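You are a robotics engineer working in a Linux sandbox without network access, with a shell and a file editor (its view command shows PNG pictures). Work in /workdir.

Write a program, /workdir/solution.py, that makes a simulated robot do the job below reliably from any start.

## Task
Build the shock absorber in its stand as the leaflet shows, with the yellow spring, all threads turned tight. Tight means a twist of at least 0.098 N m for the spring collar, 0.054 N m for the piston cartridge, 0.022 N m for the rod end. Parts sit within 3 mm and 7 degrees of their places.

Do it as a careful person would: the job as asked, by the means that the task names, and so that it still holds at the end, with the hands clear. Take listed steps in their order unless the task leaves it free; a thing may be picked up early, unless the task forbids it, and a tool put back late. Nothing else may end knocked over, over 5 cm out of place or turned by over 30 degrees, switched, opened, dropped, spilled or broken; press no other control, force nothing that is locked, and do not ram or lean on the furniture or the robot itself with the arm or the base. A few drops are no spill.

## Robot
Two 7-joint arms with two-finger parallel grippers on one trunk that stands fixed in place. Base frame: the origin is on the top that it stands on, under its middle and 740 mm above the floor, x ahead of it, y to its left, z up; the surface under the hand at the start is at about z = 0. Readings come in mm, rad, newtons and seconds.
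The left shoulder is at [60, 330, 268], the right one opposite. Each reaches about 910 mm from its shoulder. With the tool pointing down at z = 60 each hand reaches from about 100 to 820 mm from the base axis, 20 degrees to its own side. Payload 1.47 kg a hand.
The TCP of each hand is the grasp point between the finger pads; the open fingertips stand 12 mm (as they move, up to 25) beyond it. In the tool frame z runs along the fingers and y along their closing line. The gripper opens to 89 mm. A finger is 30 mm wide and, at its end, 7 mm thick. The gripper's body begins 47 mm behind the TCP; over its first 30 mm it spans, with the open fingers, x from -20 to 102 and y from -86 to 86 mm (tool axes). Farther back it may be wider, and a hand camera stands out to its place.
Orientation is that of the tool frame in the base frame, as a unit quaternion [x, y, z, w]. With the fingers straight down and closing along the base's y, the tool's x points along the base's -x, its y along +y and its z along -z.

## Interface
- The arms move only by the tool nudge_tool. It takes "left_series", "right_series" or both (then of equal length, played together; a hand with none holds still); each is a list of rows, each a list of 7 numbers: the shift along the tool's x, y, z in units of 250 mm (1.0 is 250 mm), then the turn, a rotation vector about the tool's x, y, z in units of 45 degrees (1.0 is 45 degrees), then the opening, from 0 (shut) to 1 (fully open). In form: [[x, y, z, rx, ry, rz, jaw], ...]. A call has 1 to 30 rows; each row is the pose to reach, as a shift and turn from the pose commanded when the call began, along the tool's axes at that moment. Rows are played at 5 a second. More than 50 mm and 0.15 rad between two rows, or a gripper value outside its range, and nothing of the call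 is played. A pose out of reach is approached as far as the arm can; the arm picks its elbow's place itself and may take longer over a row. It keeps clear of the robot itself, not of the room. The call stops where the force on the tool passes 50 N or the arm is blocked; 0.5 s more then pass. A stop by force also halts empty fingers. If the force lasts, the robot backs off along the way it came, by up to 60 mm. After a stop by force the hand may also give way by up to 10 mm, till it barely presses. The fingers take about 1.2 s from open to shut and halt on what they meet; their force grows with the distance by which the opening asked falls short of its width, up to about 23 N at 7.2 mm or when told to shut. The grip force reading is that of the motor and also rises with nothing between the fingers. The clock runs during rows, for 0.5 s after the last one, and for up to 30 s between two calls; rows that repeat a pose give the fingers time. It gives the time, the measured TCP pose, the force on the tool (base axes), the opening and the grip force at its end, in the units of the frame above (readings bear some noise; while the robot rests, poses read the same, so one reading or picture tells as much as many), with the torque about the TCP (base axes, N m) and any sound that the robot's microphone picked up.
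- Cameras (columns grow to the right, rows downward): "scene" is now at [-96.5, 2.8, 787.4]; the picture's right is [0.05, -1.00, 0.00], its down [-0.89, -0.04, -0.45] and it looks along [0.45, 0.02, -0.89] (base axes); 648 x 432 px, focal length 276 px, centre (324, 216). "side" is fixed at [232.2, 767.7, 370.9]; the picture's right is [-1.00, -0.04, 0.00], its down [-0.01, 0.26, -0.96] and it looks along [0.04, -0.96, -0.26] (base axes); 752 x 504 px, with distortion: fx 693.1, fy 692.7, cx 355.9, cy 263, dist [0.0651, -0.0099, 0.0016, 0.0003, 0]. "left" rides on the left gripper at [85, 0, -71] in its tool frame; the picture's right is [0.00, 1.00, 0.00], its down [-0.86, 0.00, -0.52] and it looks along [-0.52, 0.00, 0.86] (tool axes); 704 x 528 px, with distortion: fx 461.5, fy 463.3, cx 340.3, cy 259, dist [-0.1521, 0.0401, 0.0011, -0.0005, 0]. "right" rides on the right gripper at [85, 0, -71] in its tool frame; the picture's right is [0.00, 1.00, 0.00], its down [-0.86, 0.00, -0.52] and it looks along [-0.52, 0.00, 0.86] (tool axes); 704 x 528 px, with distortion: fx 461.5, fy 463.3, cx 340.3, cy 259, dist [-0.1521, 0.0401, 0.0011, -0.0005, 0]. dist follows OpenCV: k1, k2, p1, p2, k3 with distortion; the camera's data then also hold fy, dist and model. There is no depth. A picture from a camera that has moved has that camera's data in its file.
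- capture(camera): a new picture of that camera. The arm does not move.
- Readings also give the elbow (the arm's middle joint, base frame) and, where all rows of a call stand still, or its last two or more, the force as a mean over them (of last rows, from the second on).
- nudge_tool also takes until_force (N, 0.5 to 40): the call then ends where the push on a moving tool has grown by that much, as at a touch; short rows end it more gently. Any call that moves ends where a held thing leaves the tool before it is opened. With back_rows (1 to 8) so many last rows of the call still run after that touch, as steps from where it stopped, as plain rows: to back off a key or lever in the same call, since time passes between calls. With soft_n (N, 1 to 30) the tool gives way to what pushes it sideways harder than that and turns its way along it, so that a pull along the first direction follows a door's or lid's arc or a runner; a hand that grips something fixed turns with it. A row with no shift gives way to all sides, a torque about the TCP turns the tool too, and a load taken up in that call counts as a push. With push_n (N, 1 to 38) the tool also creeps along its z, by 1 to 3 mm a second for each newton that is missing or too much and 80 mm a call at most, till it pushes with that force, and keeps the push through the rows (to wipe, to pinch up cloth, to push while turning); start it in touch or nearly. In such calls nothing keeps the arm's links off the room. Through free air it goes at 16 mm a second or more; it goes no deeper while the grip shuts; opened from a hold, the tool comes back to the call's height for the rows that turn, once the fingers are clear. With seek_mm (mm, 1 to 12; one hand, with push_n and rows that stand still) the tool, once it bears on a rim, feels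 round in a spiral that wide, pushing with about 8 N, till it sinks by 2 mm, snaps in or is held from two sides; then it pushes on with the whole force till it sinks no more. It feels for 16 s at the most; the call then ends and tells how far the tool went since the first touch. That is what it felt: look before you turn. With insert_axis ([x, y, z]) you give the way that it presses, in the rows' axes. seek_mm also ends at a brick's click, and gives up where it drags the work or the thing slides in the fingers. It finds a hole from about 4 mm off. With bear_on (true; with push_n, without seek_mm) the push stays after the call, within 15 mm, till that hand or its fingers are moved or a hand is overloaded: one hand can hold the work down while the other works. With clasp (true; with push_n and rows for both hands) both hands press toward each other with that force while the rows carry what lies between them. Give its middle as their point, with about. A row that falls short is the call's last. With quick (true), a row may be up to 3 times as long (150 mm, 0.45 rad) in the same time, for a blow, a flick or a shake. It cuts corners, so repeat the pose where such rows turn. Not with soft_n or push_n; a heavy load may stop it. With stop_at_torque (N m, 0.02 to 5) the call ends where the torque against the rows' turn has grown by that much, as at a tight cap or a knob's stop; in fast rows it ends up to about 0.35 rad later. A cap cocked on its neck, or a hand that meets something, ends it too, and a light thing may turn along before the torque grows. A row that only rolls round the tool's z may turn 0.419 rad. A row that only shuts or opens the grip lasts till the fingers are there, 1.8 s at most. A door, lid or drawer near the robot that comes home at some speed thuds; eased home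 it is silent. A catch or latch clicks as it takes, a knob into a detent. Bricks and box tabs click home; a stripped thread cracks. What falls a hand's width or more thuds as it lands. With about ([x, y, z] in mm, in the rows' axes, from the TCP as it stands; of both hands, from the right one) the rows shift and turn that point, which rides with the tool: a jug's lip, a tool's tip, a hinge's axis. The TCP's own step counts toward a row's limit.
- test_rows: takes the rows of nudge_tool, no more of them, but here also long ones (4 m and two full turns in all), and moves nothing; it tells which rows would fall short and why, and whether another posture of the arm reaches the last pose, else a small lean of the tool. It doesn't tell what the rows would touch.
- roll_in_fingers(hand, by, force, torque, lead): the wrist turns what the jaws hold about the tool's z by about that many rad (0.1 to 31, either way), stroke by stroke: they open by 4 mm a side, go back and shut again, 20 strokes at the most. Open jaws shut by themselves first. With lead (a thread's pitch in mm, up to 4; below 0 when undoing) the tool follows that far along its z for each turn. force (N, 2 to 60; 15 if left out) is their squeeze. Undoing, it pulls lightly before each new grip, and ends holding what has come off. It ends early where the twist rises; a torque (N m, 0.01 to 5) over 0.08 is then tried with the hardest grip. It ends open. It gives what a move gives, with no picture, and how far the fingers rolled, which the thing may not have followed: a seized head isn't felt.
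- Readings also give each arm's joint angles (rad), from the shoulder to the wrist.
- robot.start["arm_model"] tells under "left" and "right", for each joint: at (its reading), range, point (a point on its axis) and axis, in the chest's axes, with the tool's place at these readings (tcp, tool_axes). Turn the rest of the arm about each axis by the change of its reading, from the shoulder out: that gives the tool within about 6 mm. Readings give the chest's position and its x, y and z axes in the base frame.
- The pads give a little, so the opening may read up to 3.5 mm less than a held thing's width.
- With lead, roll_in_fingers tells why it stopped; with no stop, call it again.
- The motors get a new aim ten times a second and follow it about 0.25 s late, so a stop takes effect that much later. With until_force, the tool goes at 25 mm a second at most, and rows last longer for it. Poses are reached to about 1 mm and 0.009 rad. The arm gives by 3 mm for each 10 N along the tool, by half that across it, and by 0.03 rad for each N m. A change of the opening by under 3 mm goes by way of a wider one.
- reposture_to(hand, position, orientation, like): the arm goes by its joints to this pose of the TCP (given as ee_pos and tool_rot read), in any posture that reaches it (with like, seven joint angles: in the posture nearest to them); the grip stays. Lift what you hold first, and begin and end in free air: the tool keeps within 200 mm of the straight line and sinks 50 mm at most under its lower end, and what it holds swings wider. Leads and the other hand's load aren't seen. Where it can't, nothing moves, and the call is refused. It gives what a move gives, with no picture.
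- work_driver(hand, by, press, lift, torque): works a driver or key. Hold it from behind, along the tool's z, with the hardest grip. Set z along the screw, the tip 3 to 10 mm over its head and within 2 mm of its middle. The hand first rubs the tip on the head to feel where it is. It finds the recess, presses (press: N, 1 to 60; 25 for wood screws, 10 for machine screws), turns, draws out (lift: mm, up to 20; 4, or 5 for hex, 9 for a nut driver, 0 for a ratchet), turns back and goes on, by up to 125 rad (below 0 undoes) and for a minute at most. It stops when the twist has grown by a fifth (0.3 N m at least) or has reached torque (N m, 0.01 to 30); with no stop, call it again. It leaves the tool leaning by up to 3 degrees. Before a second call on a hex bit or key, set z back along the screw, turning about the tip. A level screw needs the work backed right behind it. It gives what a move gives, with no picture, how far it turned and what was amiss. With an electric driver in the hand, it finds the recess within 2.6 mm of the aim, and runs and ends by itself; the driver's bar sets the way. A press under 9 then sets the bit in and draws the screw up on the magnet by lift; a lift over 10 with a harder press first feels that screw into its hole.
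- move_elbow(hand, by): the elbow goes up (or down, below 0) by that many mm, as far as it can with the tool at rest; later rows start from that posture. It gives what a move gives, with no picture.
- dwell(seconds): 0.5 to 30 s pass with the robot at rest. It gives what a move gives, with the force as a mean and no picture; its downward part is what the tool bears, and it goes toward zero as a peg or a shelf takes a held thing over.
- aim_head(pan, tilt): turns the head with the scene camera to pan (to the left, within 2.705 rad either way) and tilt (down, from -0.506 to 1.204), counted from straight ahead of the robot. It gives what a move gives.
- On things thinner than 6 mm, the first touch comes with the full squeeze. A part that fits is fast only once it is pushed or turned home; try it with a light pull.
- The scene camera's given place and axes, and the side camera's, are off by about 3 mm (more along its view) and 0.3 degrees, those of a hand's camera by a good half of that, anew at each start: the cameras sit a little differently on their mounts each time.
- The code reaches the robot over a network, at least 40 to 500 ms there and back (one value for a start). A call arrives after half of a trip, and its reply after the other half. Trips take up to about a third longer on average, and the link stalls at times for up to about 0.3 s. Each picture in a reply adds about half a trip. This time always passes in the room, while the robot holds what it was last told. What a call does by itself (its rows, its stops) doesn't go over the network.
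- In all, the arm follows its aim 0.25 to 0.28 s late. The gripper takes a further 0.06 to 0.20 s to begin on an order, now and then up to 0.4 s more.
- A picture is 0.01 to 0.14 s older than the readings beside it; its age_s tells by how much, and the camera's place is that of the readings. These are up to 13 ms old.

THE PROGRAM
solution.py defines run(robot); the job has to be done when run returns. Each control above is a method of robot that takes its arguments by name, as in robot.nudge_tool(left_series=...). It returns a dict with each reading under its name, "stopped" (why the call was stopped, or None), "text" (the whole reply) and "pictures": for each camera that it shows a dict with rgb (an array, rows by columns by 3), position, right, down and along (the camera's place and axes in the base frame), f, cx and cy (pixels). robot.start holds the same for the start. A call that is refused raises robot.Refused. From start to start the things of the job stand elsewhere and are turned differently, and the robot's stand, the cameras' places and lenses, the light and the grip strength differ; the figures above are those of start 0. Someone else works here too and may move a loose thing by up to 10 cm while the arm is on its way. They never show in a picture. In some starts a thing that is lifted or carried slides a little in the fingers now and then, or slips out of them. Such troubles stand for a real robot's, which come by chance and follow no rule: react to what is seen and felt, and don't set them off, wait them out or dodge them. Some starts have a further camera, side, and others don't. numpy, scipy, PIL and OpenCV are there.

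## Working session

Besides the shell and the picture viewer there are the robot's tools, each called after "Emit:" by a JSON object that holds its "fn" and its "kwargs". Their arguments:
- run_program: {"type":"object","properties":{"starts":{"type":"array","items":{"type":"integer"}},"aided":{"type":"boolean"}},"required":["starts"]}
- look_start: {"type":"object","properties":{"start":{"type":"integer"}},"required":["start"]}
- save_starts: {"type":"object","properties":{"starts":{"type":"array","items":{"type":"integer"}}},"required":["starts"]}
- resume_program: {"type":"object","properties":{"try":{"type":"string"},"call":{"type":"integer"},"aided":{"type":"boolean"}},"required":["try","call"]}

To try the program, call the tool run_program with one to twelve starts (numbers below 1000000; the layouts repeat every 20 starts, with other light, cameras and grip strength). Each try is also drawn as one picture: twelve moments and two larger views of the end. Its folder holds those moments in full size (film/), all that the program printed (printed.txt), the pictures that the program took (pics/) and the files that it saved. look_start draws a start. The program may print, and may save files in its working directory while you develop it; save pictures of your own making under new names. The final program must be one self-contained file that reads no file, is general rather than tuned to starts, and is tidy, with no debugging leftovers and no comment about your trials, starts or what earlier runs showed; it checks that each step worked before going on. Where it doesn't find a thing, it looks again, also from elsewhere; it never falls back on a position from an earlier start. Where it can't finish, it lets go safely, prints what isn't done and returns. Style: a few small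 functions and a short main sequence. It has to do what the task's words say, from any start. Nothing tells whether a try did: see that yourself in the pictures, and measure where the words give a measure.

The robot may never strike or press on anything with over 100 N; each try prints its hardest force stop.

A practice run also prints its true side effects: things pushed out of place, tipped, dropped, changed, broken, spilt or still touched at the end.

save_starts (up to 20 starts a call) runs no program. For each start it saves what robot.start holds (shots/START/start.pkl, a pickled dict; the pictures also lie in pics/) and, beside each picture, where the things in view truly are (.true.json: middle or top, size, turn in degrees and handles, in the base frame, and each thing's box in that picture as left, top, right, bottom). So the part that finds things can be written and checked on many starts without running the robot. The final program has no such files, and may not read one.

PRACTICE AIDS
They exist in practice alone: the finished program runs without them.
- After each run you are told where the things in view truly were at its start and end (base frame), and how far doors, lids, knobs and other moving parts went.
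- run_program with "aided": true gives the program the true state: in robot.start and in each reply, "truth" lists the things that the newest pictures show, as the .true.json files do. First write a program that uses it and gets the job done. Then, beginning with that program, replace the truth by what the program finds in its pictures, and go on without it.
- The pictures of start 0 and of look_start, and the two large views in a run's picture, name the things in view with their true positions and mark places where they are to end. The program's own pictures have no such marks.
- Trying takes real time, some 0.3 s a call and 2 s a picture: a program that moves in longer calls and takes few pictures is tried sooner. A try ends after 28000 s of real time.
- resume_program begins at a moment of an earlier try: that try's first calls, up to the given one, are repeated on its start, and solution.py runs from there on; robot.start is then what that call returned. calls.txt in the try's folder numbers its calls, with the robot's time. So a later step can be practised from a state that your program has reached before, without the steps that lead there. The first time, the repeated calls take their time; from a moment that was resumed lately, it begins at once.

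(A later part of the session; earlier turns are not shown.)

```bash
cd /workdir && cat src/a_geometry.py src/b_arm.py
```

```text
"""Builds the shock absorber in its stand as the leaflet shows.

Lengths are in mm. A pose is a 4 x 4 matrix in the base frame. A part's own z axis points from its foot,
which is its origin, to the end that is up in the finished shock absorber.
"""
from collections import namedtuple
from contextlib import suppress
from functools import cached_property, lru_cache, reduce
from itertools import combinations, islice, product

import cv2
import numpy as np
from scipy.ndimage import gaussian_filter1d
from scipy.optimize import least_squares
from scipy.spatial.transform import Rotation


class Trouble(Exception):
    """A step did not work out; it may be tried again."""


class NoWay(Trouble):
    """An arm can't get to where it was sent."""


# ---------------------------------------------------------------- geometry

def shift(*xyz):
    pose = np.eye(4)
    pose[:3, 3] = xyz if len(xyz) == 3 else np.hstack(xyz)
    return pose


def turn(axes, *degrees):
    """Turns about the moving axes, e.g. turn("zy", 90, 10)."""
    pose = np.eye(4)
    pose[:3, :3] = Rotation.from_euler(axes.upper(), np.squeeze(degrees), degrees=True).as_matrix()
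    return pose


def swing(rotvec):
    pose = np.eye(4)
    pose[:3, :3] = Rotation.from_rotvec(rotvec).as_matrix()
    return pose


def along(origin, axis):
    """The pose at origin whose z lies along axis, with the least turn from upright."""
    x, y, z = axis / np.linalg.norm(axis)
    bearing = np.degrees(np.arctan2(y, x))
    return shift(origin) @ turn("zyz", bearing, np.degrees(np.arccos(np.clip(z, -1, 1))), -bearing)


def apply(pose, points):
    return np.asarray(points, float) @ pose[:3, :3].T + pose[:3, 3]


def carry(poses, points):
    """The points as each of the poses places them."""
    return points @ poses[:, :3, :3].transpose(0, 2, 1) + poses[:, None, :3, 3]


def angle(a, b):
    return np.degrees(np.arctan2(np.linalg.norm(np.cross(a, b), axis=-1), (a * b).sum(-1)))


def spin_of(pose):
    """By how many degrees the pose is turned about z."""
    return np.degrees(np.arctan2(pose[1, 0], pose[0, 0]))


def grid(*ranges):
    return np.stack(np.meshgrid(*ranges, indexing="ij"), -1).reshape(-1, len(ranges)).astype(float)


def coordinates(pose, points):
    """The x, y and z of the points as the pose places them."""
    return (pose[:3, :3].copy() @ points.reshape(-1, 3).T + pose[:3, 3:]).reshape(3, *points.shape[:-1])


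def outside(*overs):
    """The distance from a solid, from how far points lie beyond each pair of its faces."""
    return np.sqrt(sum(np.maximum(over, 0) ** 2 for over in overs)) + np.minimum(reduce(np.maximum, overs), 0)


def box(pose, low, high):
    """A solid, as a function that gives the distance of points from it."""
    back, half = inv(pose @ shift(np.add(low, high) / 2)), np.subtract(high, low) / 2
    return lambda points: outside(*[np.abs(values) - size for values, size in zip(coordinates(back, points), half)])


def cylinder(pose, radius, low, high, bore=0.0):
    back = inv(pose @ shift(0, 0, (low + high) / 2))

    def distance(points):
        x, y, z = coordinates(back, points)
        reach = np.sqrt(x * x + y * y)
        return outside(np.maximum(reach - radius, bore - reach) if bore else reach - radius, np.abs(z) - (high - low) / 2)
    return distance


def ball(centre, radius):
    return lambda points: np.sqrt(sum((points[..., k] - centre[k]) ** 2 for k in range(3))) - radius


def gap(solids, points, radii=0.0):
    """The least distance of the points (the last axis but one) from the solids."""
    return reduce(np.minimum, [(solid(points) - radii).min(-1) for solid in solids], np.full(points.shape[:-2], np.inf)[()])


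inv = np.linalg.inv
UP = np.array([0.0, 0.0, 1.0])
DOWN = turn("y", 180)


# ---------------------------------------------------------------- the arms

FULL_OPENING = 89.0
BACK = shift(0, 0, -60)
CAMERA_MOUNT = shift(85.3, 0, -70.7) @ turn("yz", -31.1, 90)


def fingertip(opening):
    """How far the fingertips stand beyond the TCP."""
    return np.interp(opening, [0, 13, 24, 31, 45, 62, 89], [24.2, 25.0, 25.1, 24.7, 23.5, 20.7, 12.0])


def gripper_boxes(opening):
    """The gripper as boxes in the tool frame; the two pads come first."""
    y, z = opening / 2, fingertip(opening)
    finger = [((-15, y, z - 39), (15, y + 7, z)), ((-10, y + 7, z - 39), (10, y + 13, z - 9)),
              ((-15, y - 3, z - 70), (15, y + 21, z - 36)), ((-7, 30, -90), (7, 53 + 0.39 * opening, z - 55))]
    boxes = []
    for (x0, y0, z0), (x1, y1, z1) in finger:
        boxes += [((x0, y0, z0), (x1, y1, z1)), ((x0, -y1, z0), (x1, -y0, z1))]
    return boxes + [((-24, -52, -100), (33, 52, -47)), ((-38, -52, -185), (38, 52, -100)),
                    ((-57, -25, -120), (-24, 25, -80)), ((76, -15, -100), (112, 15, -64)), ((38, -6, -128), (80, 6, -88))]


@lru_cache(None)
def gripper_points(opening):
    """Points on the edges and faces of the gripper, in the tool frame."""
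    points = []
    for index, (low, high) in enumerate(gripper_boxes(opening)):
        step = 6 if index < 4 else 16
        cloud = grid(*[np.linspace(a, b, int(np.ceil((b - a) / step)) + 1) for a, b in zip(low, high)])
        points.append(cloud[(np.isclose(cloud, low) | np.isclose(cloud, high)).any(1)])
    return np.vstack(points)


class Arm:
    """One arm: its readings, its kinematics and its plain moves."""

    def __init__(self, cell, side):
        self.cell, self.side = cell, side
        self.sign = 1 if side == "left" else -1
        model = cell.robot.start["arm_model"][side]
        chest = np.array(cell.reply["chest position"])
        self.zero, self.limits = np.array(model["at"]), np.array(model["range"])
        self.axes, self.pivots = np.array(model["axis"]), np.array(model["point"]) + chest
        self.home = shift(np.array(model["tcp"]) + chest)
        self.home[:3, :3] = np.array(model["tool_axes"]).T
        self.aim = self.pose
        self.opening = min(self.read("grip_width"), FULL_OPENING)
        self.mount, self.mat = CAMERA_MOUNT, None
        self.load = self.hold = self.width = None
        self.rest = shift(340, self.sign * 380, 400) @ turn("z", self.sign * 90) @ DOWN

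    def read(self, name):
        return np.array(self.cell.reply[f"{self.side}_{name}"], float)[()]

    @property
    def pose(self):
        return shift(self.read("ee_pos")) @ swing(Rotation.from_quat(self.read("tool_rot")).as_rotvec())

    @property
    def joints(self):
        return self.read("joint angles")

    def chain(self, joints):
        """For each row of joint angles: the joints' places, their axes and the tool's pose."""
        rot, pos = np.tile(np.eye(3), (len(joints), 1, 1)), np.zeros((len(joints), 3))
        pivots, axes = [], []
        for change, axis, pivot in zip((joints - self.zero).T, self.axes, self.pivots):
            pivots.append(rot @ pivot + pos)
            axes.append(rot @ axis)
            rot = rot @ Rotation.from_rotvec(change[:, None] * axis).as_matrix()
            pos = pivots[-1] - rot @ pivot
        moved = np.tile(np.eye(4), (len(joints), 1, 1))
        moved[:, :3, :3], moved[:, :3, 3] = rot, pos
        return np.stack(pivots, 1), np.stack(axes, 1), moved @ self.home

    def links(self, joints):
        """Balls that cover the links from the upper arm to the wrist: centres and radii."""
        p, _, _ = self.chain(joints)
        spots = [(1, 2, 0.5, 65), (1, 2, 1, 75), (3, 4, 0, 90), (3, 4, 0.3, 75), (3, 4, 0.55, 55),
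                 (3, 4, 0.8, 60), (3, 4, 1, 70), (4, 6, 0.6, 50)]
        return np.stack([p[:, a] + t * (p[:, b] - p[:, a]) for a, b, t, _ in spots], 1), np.array([s[3] for s in spots])

    def strain(self, joints):
        """How awkward postures are, and the slope of that: elbow out of its plane, joints near their ends."""
        weights = np.array([0, 0, 1.0, 0, 0.05, 0, 0.03])
        over = joints - np.clip(joints, self.limits[:, 0] + 0.3, self.limits[:, 1] - 0.3)
        return (weights * joints ** 2 + 12 * over ** 2).sum(-1), 2 * (weights * joints + 12 * over)

    def refine(self, poses, joints, ease=0.25, rounds=40):
        """Joint angles near the given ones that reach the poses, and whether they do."""
        for count in range(rounds):
            pivots, axes, tool = self.chain(joints)
            twist = Rotation.from_matrix(poses[:, :3, :3] @ tool[:, :3, :3].transpose(0, 2, 1)).as_rotvec()
            miss = np.hstack([(poses - tool)[:, :3, 3] / 300, twist])
            jac = np.concatenate([np.cross(axes, tool[:, None, :3, 3] - pivots) / 300, axes], 2)
            relax = -np.clip(ease * self.strain(joints)[1], -0.15, 0.15) * (count < rounds - 6)
            rest = miss - np.einsum("nj,njk->nk", relax, jac)
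            step = relax + (jac @ np.linalg.solve(jac.transpose(0, 2, 1) @ jac + 2e-3 * np.eye(6), rest[..., None]))[..., 0]
            step /= np.maximum(1, np.abs(step).max(1, keepdims=True) / 0.5)
            joints = np.clip(joints + step, self.limits[:, 0] + 0.03, self.limits[:, 1] - 0.03)
        return joints, np.linalg.norm(miss, axis=1) < 0.004

    def postures(self, poses):
        """The easiest posture for each pose, and its strain (infinite out of reach, or close across the robot's chest)."""
        poses = np.reshape(poses, (-1, 4, 4))
        wrist = (poses @ [0, 0, -245, 1])[:, :3] - self.pivots[0]
        seeds = np.tile([0, -0.3, 0, 2.3, 0, 1.1, 0], (3, len(poses), 1))
        seeds[:, :, 0] = -self.sign * np.arctan2(wrist[:, 1], wrist[:, 0])
        seeds[:, :, 6] = [[-2], [0], [2]]
        joints, reached = self.refine(np.tile(poses, (3, 1, 1)), seeds.reshape(-1, 7))
        x, y, _ = self.chain(joints)[0][:, 4].T
        reached &= (x > 145) | (self.sign * y > -5)
        strain = np.where(reached, self.strain(joints)[0], np.inf).reshape(3, -1)
        best = strain.argmin(0)
        return joints.reshape(3, -1, 7)[best, np.arange(len(poses))], strain.min(0)

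    def slide(self, pose, step=45.0, **options):
        """Moves the tool along a straight line; tells whether it got to the end without a stop."""
        change = inv(self.aim) @ pose
        way, twist = change[:3, 3], Rotation.from_matrix(change[:3, :3]).as_rotvec()
        count = int(np.clip(max(np.linalg.norm(way) / step, np.linalg.norm(twist) / 0.14) + 0.999, 1, 29))
        rows = [[*(way * k / count / 250), *(twist * k / count / (np.pi / 4)), float(self.opening / FULL_OPENING)]
                for k in [*range(1, count + 1), count]]
        reply = self.cell.call("nudge_tool", **{self.side + "_series": np.array(rows).tolist()}, **options)
        free = not reply["stopped"] and np.linalg.norm((self.pose - pose)[:3, 3]) < 6
        self.aim = pose if free and "push_n" not in options else self.pose
        return free

    def settle(self, pose, within=0.6):
        """Corrects the aim till the measured place, across the tool, is that near to the pose."""
        for _ in range(5):
            miss = (pose - self.pose)[:3, 3]
            deep = miss @ pose[:3, 2]
            if np.linalg.norm(miss - deep * pose[:3, 2]) < within and abs(deep) < 2 * within:
                return
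            self.slide(shift(0.6 * miss) @ self.aim, until_force=8)

    def grip(self, opening):
        """Sets the fingers; gives the width that they reach."""
        self.opening = min(opening, FULL_OPENING)
        self.slide(self.aim)
        return float(self.read("grip_width"))

    def solids(self):
        """The room that the arm and its hand take up."""
        centres, radii = self.links(self.joints[None])
        return list(map(ball, centres[0], radii)) + [box(self.pose, *corners) for corners in gripper_boxes(self.opening)]

    def room(self, joints, solids):
        """How far the arm, the hand and its load (or the room to shut in) stay from each solid in these postures."""
        points = gripper_points(round(self.opening))[::2]
        if self.load:
            points = np.vstack([points, apply(self.hold, self.load.cloud)])
        elif self.opening == FULL_OPENING:
            points = np.vstack([points, grid([-15, 15], range(-40, 41, 8), [13])])
        points, links = carry(self.chain(joints)[2], points), self.links(joints)
        rooms = [np.minimum(gap([solid], points), gap([solid], *links) - 10) for solid in solids]
        return np.array([*rooms, gap(self.cell.shoulders, points)])

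    def stations(self, pose):
        """Poses and postures: here, drawn back, raised, at rest; then the same, in reverse order, for the given pose."""
        def chain_from(end, joints):
            poses = np.array([end, end @ BACK, shift(0, 0, max(30, 260 - end[2, 3])) @ end])
            eased, reached = self.refine(poses, np.tile(joints, (3, 1)))
            resting = np.append(rest[:6], joints[6])
            return [(end, joints), *zip(poses[1:][reached[1:]], eased[1:][reached[1:]]), (self.chain(resting[None])[2][0], resting)]

        (rest, goal), strain = self.postures([self.rest, pose])
        if np.isinf(strain[1]):
            raise NoWay(f"the {self.side} arm does not reach there")
        return chain_from(self.pose, self.joints) + chain_from(pose, goal)[::-1]

    def routes(self, pose):
        """The ways to the pose that keep clear of everything, as lists of stations, the widest and shortest first."""
        @lru_cache(None)
        def least_room(a, b):
            count = int(np.abs(joints[b] - joints[a])[:6].max() / 0.04 + abs(joints[b, 6] - joints[a, 6]) / 0.2) + 4
            return self.room(np.linspace(joints[a], joints[b], count), solids).min(1)

        stations, solids = self.stations(pose), self.cell.solids(self)
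        joints, last = np.array([posture for _, posture in stations]), len(stations) - 1
        rooms = self.room(joints, solids) - 3
        for margin, count in product((22, 10), range(last)):
            needed = np.clip(rooms, [-np.inf, *[8] * (last - 1), 0], margin)
            for way in combinations(range(1, last), count):
                if all((least_room(a, b) > needed[:, [a, b]].min(1)).all() for a, b in zip((0, *way), (*way, last))):
                    yield [stations[k] for k in (*way, last)]

    def swing_to(self, pose, joints):
        """Goes there by the joints; tells whether the robot did so."""
        with suppress(NoWay):
            self.cell.call("reposture_to", hand=self.side, position=pose[:3, 3].tolist(), like=joints.tolist(),
                           orientation=Rotation.from_matrix(pose[:3, :3]).as_quat().tolist())
        arrived = np.linalg.norm((self.pose - pose)[:3, 3]) < 8 and np.abs(self.pose - pose)[:3, :3].max() < 0.05
        self.aim = pose if arrived else self.pose
        return arrived

    def go(self, pose):
        """Takes the tool to the pose through free air."""
        for attempt in range(4):
            route = next(islice(self.routes(pose), 2 * attempt, None), None)
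            if route is None:
                break
            if all(self.swing_to(*station) for station in route):
                return
        raise NoWay(f"the {self.side} arm found no way to its place")

    def park(self):
        if np.abs(self.aim - self.rest).max() > 0.1:
            self.go(self.rest)
```

```bash
cd /workdir && cat src/d_parts.py src/e_cell.py
```

```text
# ---------------------------------------------------------------- the parts

Grasp = namedtuple("Grasp", "tool width cost")
ANY_SPIN = range(0, 360, 15)


def surface(pieces):
    return np.vstack([apply(piece.frame, circle(piece.radius, z)[0][::3]) for piece in pieces
                      for z in np.linspace(piece.low, piece.high, int((piece.high - piece.low) / 8) + 2)])


class Part(Shape):
    """A part of the shock absorber; its pose is None while it is not known.

    bands: where along its axis the fingers may take it. gate: the height of its foot where it meets a close fit.
    seat: that height once it is built in. play: how far above its seat its thread begins. torque: what that needs.
    """

    def __init__(self, name, colour, pieces, bands, gate, seat, play=0.0, torque=0.0, painted=slice(None)):
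        super().__init__(pieces)
        self.name, self.colour, self.bands = name, colour, bands
        self.gate, self.seat, self.play, self.torque = gate, seat, play, torque
        self.round = all(np.allclose(piece.frame, np.eye(4)) for piece in pieces)
        self.pose = self.height = None
        self.spin, self.tight = 0.0, False
        self.cloud, self.paint = surface(pieces), surface(pieces[painted])
        self.length = self.cloud[:, 2].max()

    @property
    def place(self):
        """Its pose on the shock absorber's axis."""
        return shift(0, 0, self.height) @ turn("z", self.spin)

    @property
    def done(self):
        return self.height is not None and abs(self.height - self.seat) < (1.5 * self.tight if self.torque else 2.5)

    def solids(self, pose=None):
        return super().solids(self.pose if pose is None else pose)

    def spun(self, pose, views, others, favour=0.0):
        """The fitted pose, with its turn about the axis put right where fitting leaves that in doubt."""
        return pose

    @cached_property
    def grasps(self):
        """The ways to hold it: the tool's pose in the part's frame, the width held and how poor the hold is."""
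        grasps = []
        for low, high, width, spins in self.bands:
            band = grid([0], [0], np.linspace(low, high, 30))
            hand = [box(np.eye(4), *corners) for corners in gripper_boxes(width + 1.5)]
            for pitch, x, z in grid(range(-165, 181, 15), [0, -6, 6, -11, 11], [8, 14, 18.5, 20.7, 22.4, 23.7]):
                tool = shift(0, 0, (low + high) / 2) @ turn("y", pitch) @ DOWN @ shift(-x, 0, -z)
                on_pad = apply(inv(tool), band)
                held = (high - low) * np.mean((np.abs(on_pad[:, 0]) < 14.5) & (np.abs(on_pad[:, 2] - 5.3) < 19.3))
                cost = max(8 - held, 0) / 3 + abs(x) / 10 + abs(z - 14) / 25 + max(z - 22.4, 0) / 2
                tools = [turn("z", spin) @ tool for spin in spins]
                if held > 2.6 and gap(hand, apply(inv(tools[0]), self.cloud)) > 0:
                    grasps.append([Grasp(tool, width, cost) for tool in tools])
        return grasps


class Body(Part):
    """Its eye makes up so little of its outline that it is fitted by itself, turned every way."""

    def spun(self, pose, views, others, favour=0.0):
        eye, others = Shape(self.pieces[:1]), others + Shape(self.pieces[1:]).solids(pose)
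        trials = [fit(eye, pose @ turn("z", spin), views, pose, [0.25, 0.25, 0.25, 0, 0, 6], others) for spin in range(-90, 90, 15)]
        spin = max((share + favour * (abs(spin_of(inv(pose) @ found)) < 6), spin_of(inv(pose) @ found)) for found, share in trials)[1]
        return pose @ turn("z", spin)


class Spring(Part):
    """Its outline is that of its coils with the gaps between them filled in."""

    def contour(self, eye):
        points, tangents = super().contour(eye)
        side_shows = ((eye - points) * points)[:, :2].sum(1) > 0
        end_shows = (eye - points)[:, 2] * (points[:, 2] - self.length / 2) > 0
        keep = (side_shows != end_shows) | (tangents[:, 2] != 0)
        return points[keep], tangents[keep]

    def slopes(self, view, pose):
        return image_slopes(0.5 * np.nan_to_num(view.colour(self.colour)))


def make_parts():
    crosswise = turn("y", 90)
    return [
        Body("shock body", "red", [Piece(6, -3.35, 3.35, 2.5, shift(0, 0, 6.6) @ crosswise), Piece(11.7, 15.5, 25.6), Piece(9.1, 25.6, 76, 7.9)],
             [(15.5, 25.6, 23.4, ANY_SPIN), (56, 76, 18.2, ANY_SPIN)], gate=32, seat=13, painted=slice(2)),
        Part("spring collar", "blue", [Piece(14.2, 0.15, 7.85, 9.9)], [(0.5, 7.5, 28.2, ANY_SPIN)], gate=89, seat=39, play=3, torque=0.098),
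        Part("piston cartridge", "gold", [Piece(7.45, 0.6, 3.5), Piece(1.9, 3.5, 12), Piece(7.4, 12, 15.9), Piece(9.9, 15.9, 27.9), Piece(1.9, 27.9, 66.6)],
             [(16.5, 27.5, 19.8, ANY_SPIN)], gate=89, seat=73, play=3, torque=0.054, painted=slice(3, 4)),
        Part("bump stop", "pale", [Piece(6.9, 0.4, 9.6, 2.25)], [(0.5, 9.5, 13.8, ANY_SPIN)], gate=140, seat=101),
        Spring("yellow spring", "yellow", [Piece(12.55, 1, 77)], [(52, 78, 26, ANY_SPIN), (0, 26, 26, ANY_SPIN)], gate=101, seat=47),
        Part("spring cup", "dark", [Piece(10.75, 0.8, 4.7, 2.3), Piece(13.9, 4.7, 10.6, 2.3)],
             [(4.7, 10.6, 27.8, ANY_SPIN), (0.8, 4.7, 21.5, ANY_SPIN)], gate=140, seat=121),
        Part("rod end", "dark", [Piece(5.3, 0.3, 12.1, 2.5), Piece(7.25, -3.45, 3.45, 2.9, shift(0, 0, 18.1) @ crosswise)],
             [(14, 22, 14.5, [0, 180]), (1, 11, 10.6, [90, 270]), (1, 11, 10.6, [0, 180])], gate=140, seat=132, play=5, torque=0.022),
    ]


# ---------------------------------------------------------------- the work place

WALL = -655.0
STAND_TOP = 31.5
STAND_PLACE = shift(-30, 0, 0)
LABEL = grid([-86], np.linspace(-42, 42, 7), [BOARD_TOP])
PEGS = [(-45, 110, 7.5, 23), (-45, -110, 12.5, 21), (40, -110, 10, 18), (40, -185, 14, 88), (35.5, 110, 2, 13), (35.5, 185, 2, 13)]


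def viewpoint(target, distance, bearing, slope):
    """The tool pose from which the hand's camera looks at the target, that many degrees downward."""
    tool = turn("zy", bearing, slope - 59) @ DOWN
    camera = tool @ CAMERA_MOUNT
    return shift(target - distance * camera[:3, 2] - camera[:3, 3]) @ tool


def upright(x, y, radius, height):
    return cylinder(shift(x, y, 0), radius, 0, height)


class Cell:
    """The robot, and what it knows of the things around it."""

    def __init__(self, robot):
        self.robot, self.reply = robot, robot.start
        self.arms = []
        self.arms += [Arm(self, "left"), Arm(self, "right")]
        self.parts = make_parts()
        self.board = self.stand = self.leaflet = self.axis = None
        self.tried = []
        self.shoulders = [solid for arm in self.arms for solid in
                          (upright(*arm.pivots[0, :2], 58, 330), upright(*arm.pivots[0, :2], 66, 25))]

    def call(self, name, **arguments):
        try:
            self.reply = {**self.reply, **getattr(self.robot, name)(**arguments)}
        except self.robot.Refused as refusal:
            raise NoWay(f"{name} was refused: {refusal}")
        for arm in self.arms:
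            if arm.load:
                arm.load.pose = arm.pose @ arm.hold
                if arm.read("grip_width") < 2:
                    part, arm.load, arm.aim = arm.load, None, arm.pose
                    part.pose = None
                    raise Trouble(f"the {part.name} slipped out of the fingers")
        return self.reply

    def other(self, arm):
        return self.arms[arm is self.arms[0]]

    def fixtures(self):
        """The solids that stay where they are; until they have been seen, all the room just above the top."""
        top, wall = (290, -590) if self.board is None else (0, self.board[1, 3] + WALL)
        pole = shift(-5, 0, 110) @ turn("y", -14)
        solids = [lambda points: np.minimum(points[..., 2] - top, points[..., 1] - wall),
                  upright(5, 0, 52, 40), box(np.eye(4), (-30, -28, 0), (35, 28, 112)), box(np.eye(4), (0, -28, 78), (78, 28, 112)),
                  cylinder(pole, 20, 0, 100), cylinder(pole, 45, 100, 700)]
        if self.board is not None:
            solids += [box(self.board, (-100, -240, 0), (100, 240, BOARD_TOP)),
                       box(self.stand, (-35, -45, 0), (35, 45, STAND_TOP)), box(self.stand, (-41, -51, 0), (41, 51, 16)),
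                       box(self.leaflet @ turn("y", -np.degrees(LEAFLET_SLOPE)), (0, -212, -175), (302, 212, 1))]
            solids += [upright(*apply(self.board, (x, y, 0))[:2], radius, height) for x, y, radius, height in PEGS]
        return solids

    def things(self, but=()):
        """The solids of the parts whose places are known."""
        return [solid for part in self.parts if part.pose is not None and part not in but for solid in part.solids()]

    def solids(self, arm, but=()):
        """All that the arm has to keep clear of."""
        return self.fixtures() + self.things([arm.load, *but]) + self.other(arm).solids()

    @property
    def built(self):
        return [part for part in self.parts if part.height is not None]

    @property
    def mouth(self):
        """The height of the top of what stands so far."""
        return max([STAND_TOP] + [part.height + part.pieces[-1].high for part in self.built])

    def lowest(self, part, tool, width):
        """How low the part's foot can be brought on the stand, with the hand at that pose in the part's frame."""
        tool = turn("z", np.degrees(np.arctan2(tool[0, 1], tool[1, 1]))) @ tool
        hand = [box(tool, *corners) for corners in gripper_boxes(width)]
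        points = np.vstack([grid(range(-32, 33, 16), range(-40, 41, 5), [STAND_TOP])] + [apply(other.place, other.cloud) for other in self.built if other is not part])
        heights = np.arange(part.seat + part.play, self.mouth + 3, 2)
        blocked = gap(hand, points - heights[:, None, None] * UP) < 0.4
        return heights[blocked].max() + 2 if blocked.any() else heights[0]

    def capture(self, arm):
        return View(self.call("capture", camera=arm.side)["pictures"][arm.side], arm)

    def look(self, arm, target, distance, bearing, slope):
        """A view of the target from as near to the wished viewpoint as the arm can get, or None."""
        changes = grid([0, 50], [0, 20, -20, 40, -40], [0, -15, 15], [0, 0.2])
        changes = changes[np.argsort(np.abs(changes) @ [1 / 50, 1 / 25, 1 / 14, 6])]
        poses = [viewpoint(target + aside * distance * np.array([0.7, -0.7 * arm.sign, 0]), distance + farther,
                           bearing + swung, slope + steeper) for farther, swung, steeper, aside in changes]
        for chunk in np.array_split(np.array(poses), [1, 12]):
            joints, strain = arm.postures(chunk)
            for pose in chunk[(strain < 2) & (arm.room(joints, self.solids(arm)).min(0) > 25)]:
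                with suppress(NoWay):
                    arm.go(pose)
                    arm.slide(pose)
                    return self.capture(arm)
        return None

    def watch(self, arm, points, slopes, but=(), given=()):
        """Adds to the given views till three, from different sides, show as many of the points as can be."""
        options, points = grid([190, 250, 310], range(0, 360, 15), slopes), points[::len(points) // 50 + 1]
        poses = np.array([viewpoint(points.mean(0), *option) for option in options])
        cameras = poses @ arm.mount
        joints, strain = arm.postures(poses)
        sights = points[:, None] + np.geomspace(0.01, 0.9, 30)[:, None] * (cameras[:, None, None, :3, 3] - points[:, None])
        hidden = (gap(self.solids(arm, but), sights) < 0).mean(1)
        costs = strain + 5 * hidden + options[:, 0] / 100 + np.abs(joints - arm.joints).max(1) / 10
        costs[arm.room(joints, self.solids(arm)).min(0) < 18] = np.inf
        views = list(given)
        for _ in range(9):
            best = np.argmin(costs + sum(4 * ramp(angle(cameras[:, :3, 2], view.pose[:3, 2]), 60, 0) for view in views))
            if len(views) == 3 or np.isinf(costs[best]):
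                break
            costs[best] = np.inf
            with suppress(NoWay):
                arm.go(poses[best])
                arm.slide(poses[best])
                views.append(self.capture(arm))
        return views


def close_views(cell, points, slopes, but):
    """Views of the points from three sides, by the nearer hand or else by both."""
    views = []
    for arm in 2 * sorted(cell.arms, key=lambda arm: np.linalg.norm(arm.pose[:3, 3] - points[0])):
        if len(views) < 3:
            with suppress(NoWay):
                cell.other(arm).park()
            arm.grip(FULL_OPENING)
            views = cell.watch(arm, points, slopes, but, views)
    if len(views) < 2:
        raise NoWay("no hand can get near enough for a close look")
    return views


def find_fixtures(cell):
    """Finds the board and the leaflet with the head's camera."""
    for arm in cell.arms:
        raised = shift(0, 0, max(0, 350 - arm.pose[2, 3])) @ arm.pose
        arm.swing_to(raised, arm.refine(raised[None], arm.joints[None], ease=0)[0][0])
    for arm in cell.arms:
        arm.park()
    for pan, tilt in [(0, 1.1), (0.3, 1.0), (-0.3, 1.0), (0, 0.8)]:
        cell.call("aim_head", pan=pan, tilt=tilt)
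        view = View(cell.call("capture", camera="scene")["pictures"]["scene"])
        board = find_board(view)
        leaflet = None if board is None else find_leaflet([view], board @ shift(200, 0, 0), (90, 200, 30))
        if leaflet is not None:
            cell.board, cell.stand, cell.leaflet = board, board @ STAND_PLACE, leaflet
            return
    raise Trouble("the board and the leaflet are not to be seen")


def circle_label(cell, arm):
    """Views of the board's label from all round."""
    label = apply(cell.board, LABEL.mean(0))
    views = [cell.look(arm, label, 240, arm.sign * bearing, slope) for bearing, slope in [(-10, 55), (65, 62), (140, 75), (215, 72)]]
    return [view for view in views if view]


def sweep(cell, arm, wider=0):
    """Views of all that lies on the arm's side of the top, and in its middle."""
    x, y = cell.board[:2, 3]
    spots = [(0, 180, 260, 65), (-130, 20, 180, 78), (-130, 180, 110, 75), (70, 190, 30, 72), (70, 20, 5, 65)]
    if wider:
        spots += [(0, 60, 40, 50), (-60, 100, 200, 50), (-130, 180 + wider, 150, 60), (0, 180 + wider, 90, 60), (130, 180 + wider, 45, 60)]
    cell.other(arm).park()
    arm.grip(FULL_OPENING)
    views = [cell.look(arm, np.array([max(x + ahead, 130), y + arm.sign * aside, 0]), 350, arm.sign * bearing, slope)
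             for ahead, aside, bearing, slope in spots]
    return [view for view in views if view]


def from_above(view, spot, half):
    """The board around the spot as it looks from straight above, at 4 pixels to the mm."""
    ticks = np.arange(-half, half, 0.25)
    return np.nan_to_num(view.sample(view.rgb[..., 1].copy(), spot + grid(ticks, ticks, [0]))).reshape(len(ticks), -1)


def calibrate(cell, views):
    """Finds how the hands' cameras sit on their mounts, so that all views agree on the letters of the label."""
    spots, sightings = apply(cell.board, LABEL), []
    for index, spot in enumerate(spots):
        seeing = [view for view in views if view.sees(spot + grid([-9, 7], [-9, 9], [1]), cell.fixtures()).all()]
        seeing.sort(key=lambda view: np.linalg.norm(view.pose[:3, 3] - spot - [0, 0, 200]))
        for view in seeing:
            match = cv2.matchTemplate(from_above(view, spot, 15), from_above(seeing[0], spot, 7), cv2.TM_CCOEFF_NORMED)
            _, likeness, _, (y, x) = cv2.minMaxLoc(cv2.resize(match, None, fx=5, fy=5, interpolation=cv2.INTER_CUBIC))
            if likeness > 0.8:
                sightings.append((view, index, view.project(spot + [(x - 2) / 20 - 8, (y - 2) / 20 - 8, 0])))

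    def misses(values):
        for arm, error in zip(cell.arms, values[:12].reshape(2, 6)):
            arm.mount = CAMERA_MOUNT @ shift(error[:3]) @ swing(error[3:] / 250)
        places = spots + np.c_[values[12:].reshape(-1, 2), np.zeros(len(spots))]
        return np.hstack([view.project(places[index]) - pixel for view, index, pixel in sightings] + [np.tile([0.15, 0.15, 0.05, 0.2, 0.2, 0.2], 2) * values[:12], 0.01 * values[12:]])

    values = np.zeros(12 + 2 * len(spots))
    for loss in ("soft_l1", "cauchy"):
        values = least_squares(misses, values, loss=loss, f_scale=0.5).x
    misses(values)
    return len(sightings)


class StandTop(Shape):
    """The edges of the stand's top and of the recess in it."""

    def contour(self, eye):
        sides = [line((x * 35, -38, STAND_TOP), (x * 35, 38, STAND_TOP)) for x in (-1, 1)]
        ends = [line((-28, y * 45, STAND_TOP), (28, y * 45, STAND_TOP)) for y in (-1, 1)]
        return joined([(points[::3], tangents[::3]) for points, tangents in sides + ends] + [circle(12.5, STAND_TOP)])


def mat_colour(cell, views):
    spots = apply(cell.board, grid(np.linspace(-70, 80, 12), np.r_[-220:-70:15, 80:230:15], [BOARD_TOP]))
    return np.nanmedian(np.vstack([view.sample(view.rgb, spots)[view.sample(view.fingers, spots) == 0] for view in views]), axis=0)


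def get_ready(cell):
    """Finds the fixtures, calibrates the hands' cameras and gives views of the whole work place."""
    find_fixtures(cell)
    views = []
    for arm in cell.arms:
        views += circle_label(cell, arm) + sweep(cell, arm)
        arm.park()
    for spread in (6, 3):
        cell.stand, share = fit(StandTop([]), cell.stand, views, cell.stand, [spread, spread, 0, 0, 0, 1.5])
        cell.board = cell.stand @ inv(STAND_PLACE)
        if spread > 3:
            calibrate(cell, views)
    cell.axis = cell.stand
    leaflet = find_leaflet(views, cell.leaflet, (20, 20, 3))
    cell.leaflet = cell.leaflet if leaflet is None else leaflet
    for arm in cell.arms:
        arm.mat = mat_colour(cell, [view for view in views if view.arm is arm])
    return views
```

```bash
cd /workdir && cat src/g_handle.py src/i_main.py
```

```text
# ---------------------------------------------------------------- taking hold of a part

CLEAR = 14.0
LIFT = shift(0, 0, 60)
HAND_OVER_COST = 5.0
SET_DOWN_COST = 10.0


def cheapest(options, further_cost, failure):
    """Of the options (cost, *details), the details that cost least once further_cost(*details) is added."""
    best, least = None, np.inf
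    for cost, *details in sorted(options, key=lambda option: option[0]):
        if cost + 0.25 >= least:
            break
        cost += further_cost(*details)
        if cost < least:
            best, least = details, cost
    if best is None:
        raise Trouble(failure)
    return best


def lean(tool):
    """By how many degrees the fingers point away from straight down."""
    return np.degrees(np.arctan2(np.hypot(tool[0, 2], tool[1, 2]), -tool[2, 2]))


@lru_cache(None)
def swept_points(width):
    """Points of the hand, open and shut around that width, and on its way in."""
    wide, shut = gripper_points(round(width + CLEAR)), gripper_points(round(width))
    return np.vstack([wide, shut[shut[:, 2] > 10], wide[::3] - [0, 0, 25], wide[1::3] - [0, 0, 50]])


def effort(arm, tool, width, solids):
    """How hard it is for the arm to bring its hand in to that pose: more where that was tried, infinite where it can't."""
    points = apply(tool, swept_points(width))
    near = [solid for solid in solids + arm.cell.shoulders if solid(tool[:3, 3]) < 250]
    if gap(near, points[:200]) < 0.5 or gap(near, points) < 0.5:
        return np.inf
    before, strain = arm.postures(tool @ BACK)
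    joints, reached = arm.refine(np.array([tool, LIFT @ tool]), np.tile(before, (2, 1)), ease=0, rounds=10)
    strain = max(strain[0], arm.strain(joints)[0][0])
    if strain > 2.5 or not reached.all() or gap(solids, *arm.links(np.vstack([joints, before]))).min() < 18:
        return np.inf
    tried = sum(np.linalg.norm((tool - old)[:3, 3]) < 25 and np.linalg.norm((tool - old)[:3, :3]) < 0.9 for old in arm.cell.tried)
    return strain + max(0, 1.5 - gap(near, points)) / 2 + max(0, 6 - gap(near, points + 6 * UP)) / 2 + 0.7 * tried


def putting_cost(cell, part, grasp):
    """How awkward it is to build the part in with that grasp; infinite where it can't be done."""
    if lean(grasp.tool) > (31 if grasp.tool[2, 0] < 0 else 61):
        return np.inf
    height = cell.lowest(part, grasp.tool, grasp.width)
    short = height > part.seat + part.play
    return np.inf if short and height > cell.mouth - 8 else lean(grasp.tool) / 20 + short


def in_line(tool, slack=1e-3):
    """Whether a hand at that pose in a part's frame holds it from above, along its axis."""
    return lean(tool) < 2.5 * slack and np.hypot(*(tool @ shift(0, 0, 14))[:2, 3]) < slack


def second_grasps(cell, part, first, width):
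    """The options (cost, grasp) for a hand that takes the part over along its axis from a hand at the pose first."""
    giver = [box(first, *corners) for corners in gripper_boxes(width) + gripper_boxes(width + CLEAR)[:6]]
    options = []
    for ways in part.grasps:
        if in_line(ways[0].tool) and np.isfinite(putting_cost(cell, part, ways[0])):
            for grasp in ways[::max(1, len(ways) // 8)]:
                room = gap(giver, apply(grasp.tool, swept_points(grasp.width)))
                options += [(grasp.cost + max(0, 8 - room) / 3, grasp)] * int(room > 1.2)
    return options


def plan_grasp(cell, part):
    """The arm and the grasp with which to take the part; of a part with like ends, also which is to be its foot."""
    @lru_cache(None)
    def sequel(kind):
        grasp = part.grasps[kind][0]
        direct = putting_cost(cell, part, grasp) if loose else 0.0
        if np.isfinite(direct):
            return direct
        return min([SET_DOWN_COST] + [HAND_OVER_COST + cost for cost, _ in second_grasps(cell, part, grasp.tool, grasp.width)])

    def least_sequel(grasp):
        return min(lean(grasp.tool) / 20, HAND_OVER_COST)

    def further_cost(arm, pose, kind, grasp):
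        cost = effort(arm, pose @ grasp.tool, grasp.width, solids)
        return cost if np.isinf(cost) else cost + sequel(kind) - least_sequel(grasp)

    loose, solids = part.height is None, cell.fixtures() + cell.things(but=[part])
    flipped = part.pose @ shift(0, 0, part.length + part.pieces[0].low) @ DOWN
    options = []
    for pose in [part.pose] + [flipped] * (loose and len(part.pieces) == 1):
        for kind, ways in enumerate(part.grasps):
            for grasp in ways if loose or in_line(ways[0].tool) else []:
                tool = pose @ grasp.tool
                if lean(tool) < 66:
                    cost = grasp.cost + lean(tool) / 20 + least_sequel(grasp)
                    options += [(cost - arm.sign * tool[1, 3] / 600, arm, pose, kind, grasp) for arm in cell.arms]
    arm, part.pose, _, grasp = cheapest(options, further_cost, f"no way to take the {part.name}")
    return arm, grasp


def close_on(arm, part, grasp):
    """Slides the open hand over the part and shuts it."""
    tool = part.pose @ grasp.tool
    entry = tool @ shift(0, 0, -min(45, 29 - apply(inv(tool), apply(part.pose, part.cloud))[:, 2].min()))
    arm.slide(entry, until_force=6)
    arm.settle(entry, 0.8)
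    arm.slide(tool, step=4, until_force=5)
    if np.linalg.norm((arm.pose - tool)[:3, 3]) > 3:
        raise Trouble(f"the hand met something on its way to the {part.name}")
    arm.settle(tool)
    hold = inv(grasp.tool)
    hold[[0, 2], 3] = (inv(arm.pose) @ part.pose)[[0, 2], 3]
    if abs(arm.grip(0) - grasp.width) > 2:
        raise Trouble(f"the fingers did not close on the {part.name}")
    arm.load, arm.hold, arm.width = part, hold, grasp.width


def let_go(arm):
    """Opens the fingers and draws them back."""
    arm.load = None
    arm.grip(arm.read("grip_width") + CLEAR)
    arm.slide(arm.aim @ BACK, until_force=10)


def approach(cell, part):
    """Brings an open hand to just short of the part; gives the arm and its grasp."""
    arm, grasp = plan_grasp(cell, part)
    cell.tried.append(part.pose @ grasp.tool)
    cell.other(arm).park()
    arm.grip(grasp.width + CLEAR)
    arm.go(part.pose @ grasp.tool @ BACK)
    arm.slide(arm.aim)
    print("approach", part.name, arm.side, 'pitch', round(lean(grasp.tool)), 'lean', round(lean(arm.aim)), 'in tool', inv(grasp.tool)[:3, 3], grasp.width, round(grasp.cost, 2))  # DEV
    return arm, grasp


def pick(cell, part):
    """Picks the loose part up, after a last look that it has not been moved; gives the arm that holds it."""
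    arm, grasp = approach(cell, part)
    views, others = [cell.capture(arm)], cell.fixtures() + cell.things(but=[part])
    pose, share = fit(part, part.pose, views, shift(part.pose[:3, 3]), [1.5, 1.5, 0, 0, 0, 0], others)
    print("last look", round(share, 2), round(contrast(part, pose[None], views, others)[0], 2), (pose - part.pose)[:3, 3])  # DEV
    if share + contrast(part, pose[None], views, others)[0] < 0.55 or np.linalg.norm((pose - part.pose)[:3, 3]) > 3:
        raise Trouble(f"the {part.name} is no longer where it was")
    close_on(arm, part, grasp)
    state(arm, 'closed')  # DEV
    arm.slide(LIFT @ arm.aim, step=8)
    return arm if np.isfinite(putting_cost(cell, part, grasp)) else hand_over(cell, arm)


def set_down(cell, arm):
    """Puts the held part down on a free spot of the board."""
    arm.slide(shift(0, 0, 50) @ arm.aim, until_force=10)
    tool = turn("z", -15 * arm.sign) @ DOWN
    depth = max(apply(arm.hold, arm.load.cloud)[:, 2].max(), fingertip(arm.width))
    spots = apply(cell.board, grid([-60, -30, 0, 30, 60], arm.sign * np.arange(60, 220, 20), [BOARD_TOP]))
    spot = spots[gap(cell.solids(arm), spots[:, None] + 45 * UP).argmax()]
    arm.go(shift(spot + (depth + 30) * UP) @ tool)
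    arm.slide(shift(spot + (depth - 10) * UP) @ tool, step=2, until_force=3)
    let_go(arm)


def clear_hands(cell):
    """Frees both hands safely, wherever they are, and takes them to their places of rest."""
    for arm in sorted(cell.arms, key=lambda arm: arm.load is not None):
        for escape in [(0, 0, 0), -60 * arm.aim[:3, 2], (0, 0, 60), (0, 60 * arm.sign, 0)]:
            with suppress(Trouble):
                arm.slide(shift(escape) @ arm.aim, until_force=5)
                if arm.load:
                    set_down(cell, arm)
                if arm.opening < FULL_OPENING:
                    let_go(arm)
                arm.park()
                break


def measure_hold(arm, views):
    """Finds how the part really sits in the fingers; it may have slid in them."""
    part, frame = arm.load, arm.pose @ shift(0, 0, 12)
    others = arm.cell.fixtures() + arm.cell.things(but=[part])
    slack = np.array([1.5, 0.5, 1.5, 0.7 if part.round else 2, 2, 4 * (not part.round)])
    slid = [fit(part, frame @ turn("y", pitch) @ inv(frame) @ part.pose, views, frame, slack * [3, 1, 3, 1, 3, 1], others)[0] for pitch in (-12, 0, 12)]
    trials = [fit(part, pose, views, frame, slack, others) for pose in [part.pose, *slid]]
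    pose, share = trials[np.argmax([share - 0.05 * (index > 0) for index, (_, share) in enumerate(trials)])]
    print("hold", part.name, len(views), [round(t[1], 2) for t in trials], (inv(arm.pose) @ pose @ inv(arm.hold))[:3, 3], Rotation.from_matrix((inv(arm.pose) @ pose @ inv(arm.hold))[:3, :3]).as_rotvec(degrees=True))  # DEV
    if share < 0.2:
        raise Trouble(f"the {part.name} does not sit in the fingers as it should")
    part.pose = part.spun(pose, views, others, favour=0.1)
    arm.hold = inv(arm.pose) @ part.pose


def hand_over(cell, giver):
    """Passes the part to the other hand, which takes it along its axis; gives that arm."""
    part, taker = giver.load, cell.other(giver)
    first = inv(giver.hold)
    options = []
    for cost, grasp in second_grasps(cell, part, first, giver.width):
        level = inv(along(first[:3, 3], grasp.tool[:3, 2] - first[:3, 2]))
        for spin in range(0, 360, 30):
            pose = shift(350, 0, 260) @ turn("xz", -90 * giver.sign, spin) @ level
            options.append((cost + (lean(pose @ first) + lean(pose @ grasp.tool)) / 60, pose, grasp))

    def further_cost(pose, grasp):
        return effort(giver, pose @ first, giver.width, cell.fixtures()) + effort(taker, pose @ grasp.tool, grasp.width, cell.fixtures())

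    pose, grasp = cheapest(options, further_cost, f"no way to hand the {part.name} over")
    giver.go(pose @ first)
    taker.grip(FULL_OPENING)
    measure_hold(giver, cell.watch(taker, apply(part.pose, part.cloud), (30, 55, 80), given=[cell.capture(giver)]))
    taker.grip(grasp.width + CLEAR)
    taker.go(part.pose @ grasp.tool @ BACK)
    close_on(taker, part, grasp)
    let_go(giver)
    giver.park()
    return taker


# ---------------------------------------------------------------- the job

def run(robot):
    cell = Cell(robot)
    try:
        find_parts(cell, get_ready(cell))
        for part in cell.parts:
            build_in(cell, part)
        straighten(cell)
        print("The shock absorber is built.")
    except Trouble as trouble:
        missing = [f"building in the {part.name}" for part in cell.parts if not part.done]
        print(f"Stopped: {trouble}. Not done: {', '.join([*missing, 'setting it straight'])}.")
    finally:
        clear_hands(cell)
```

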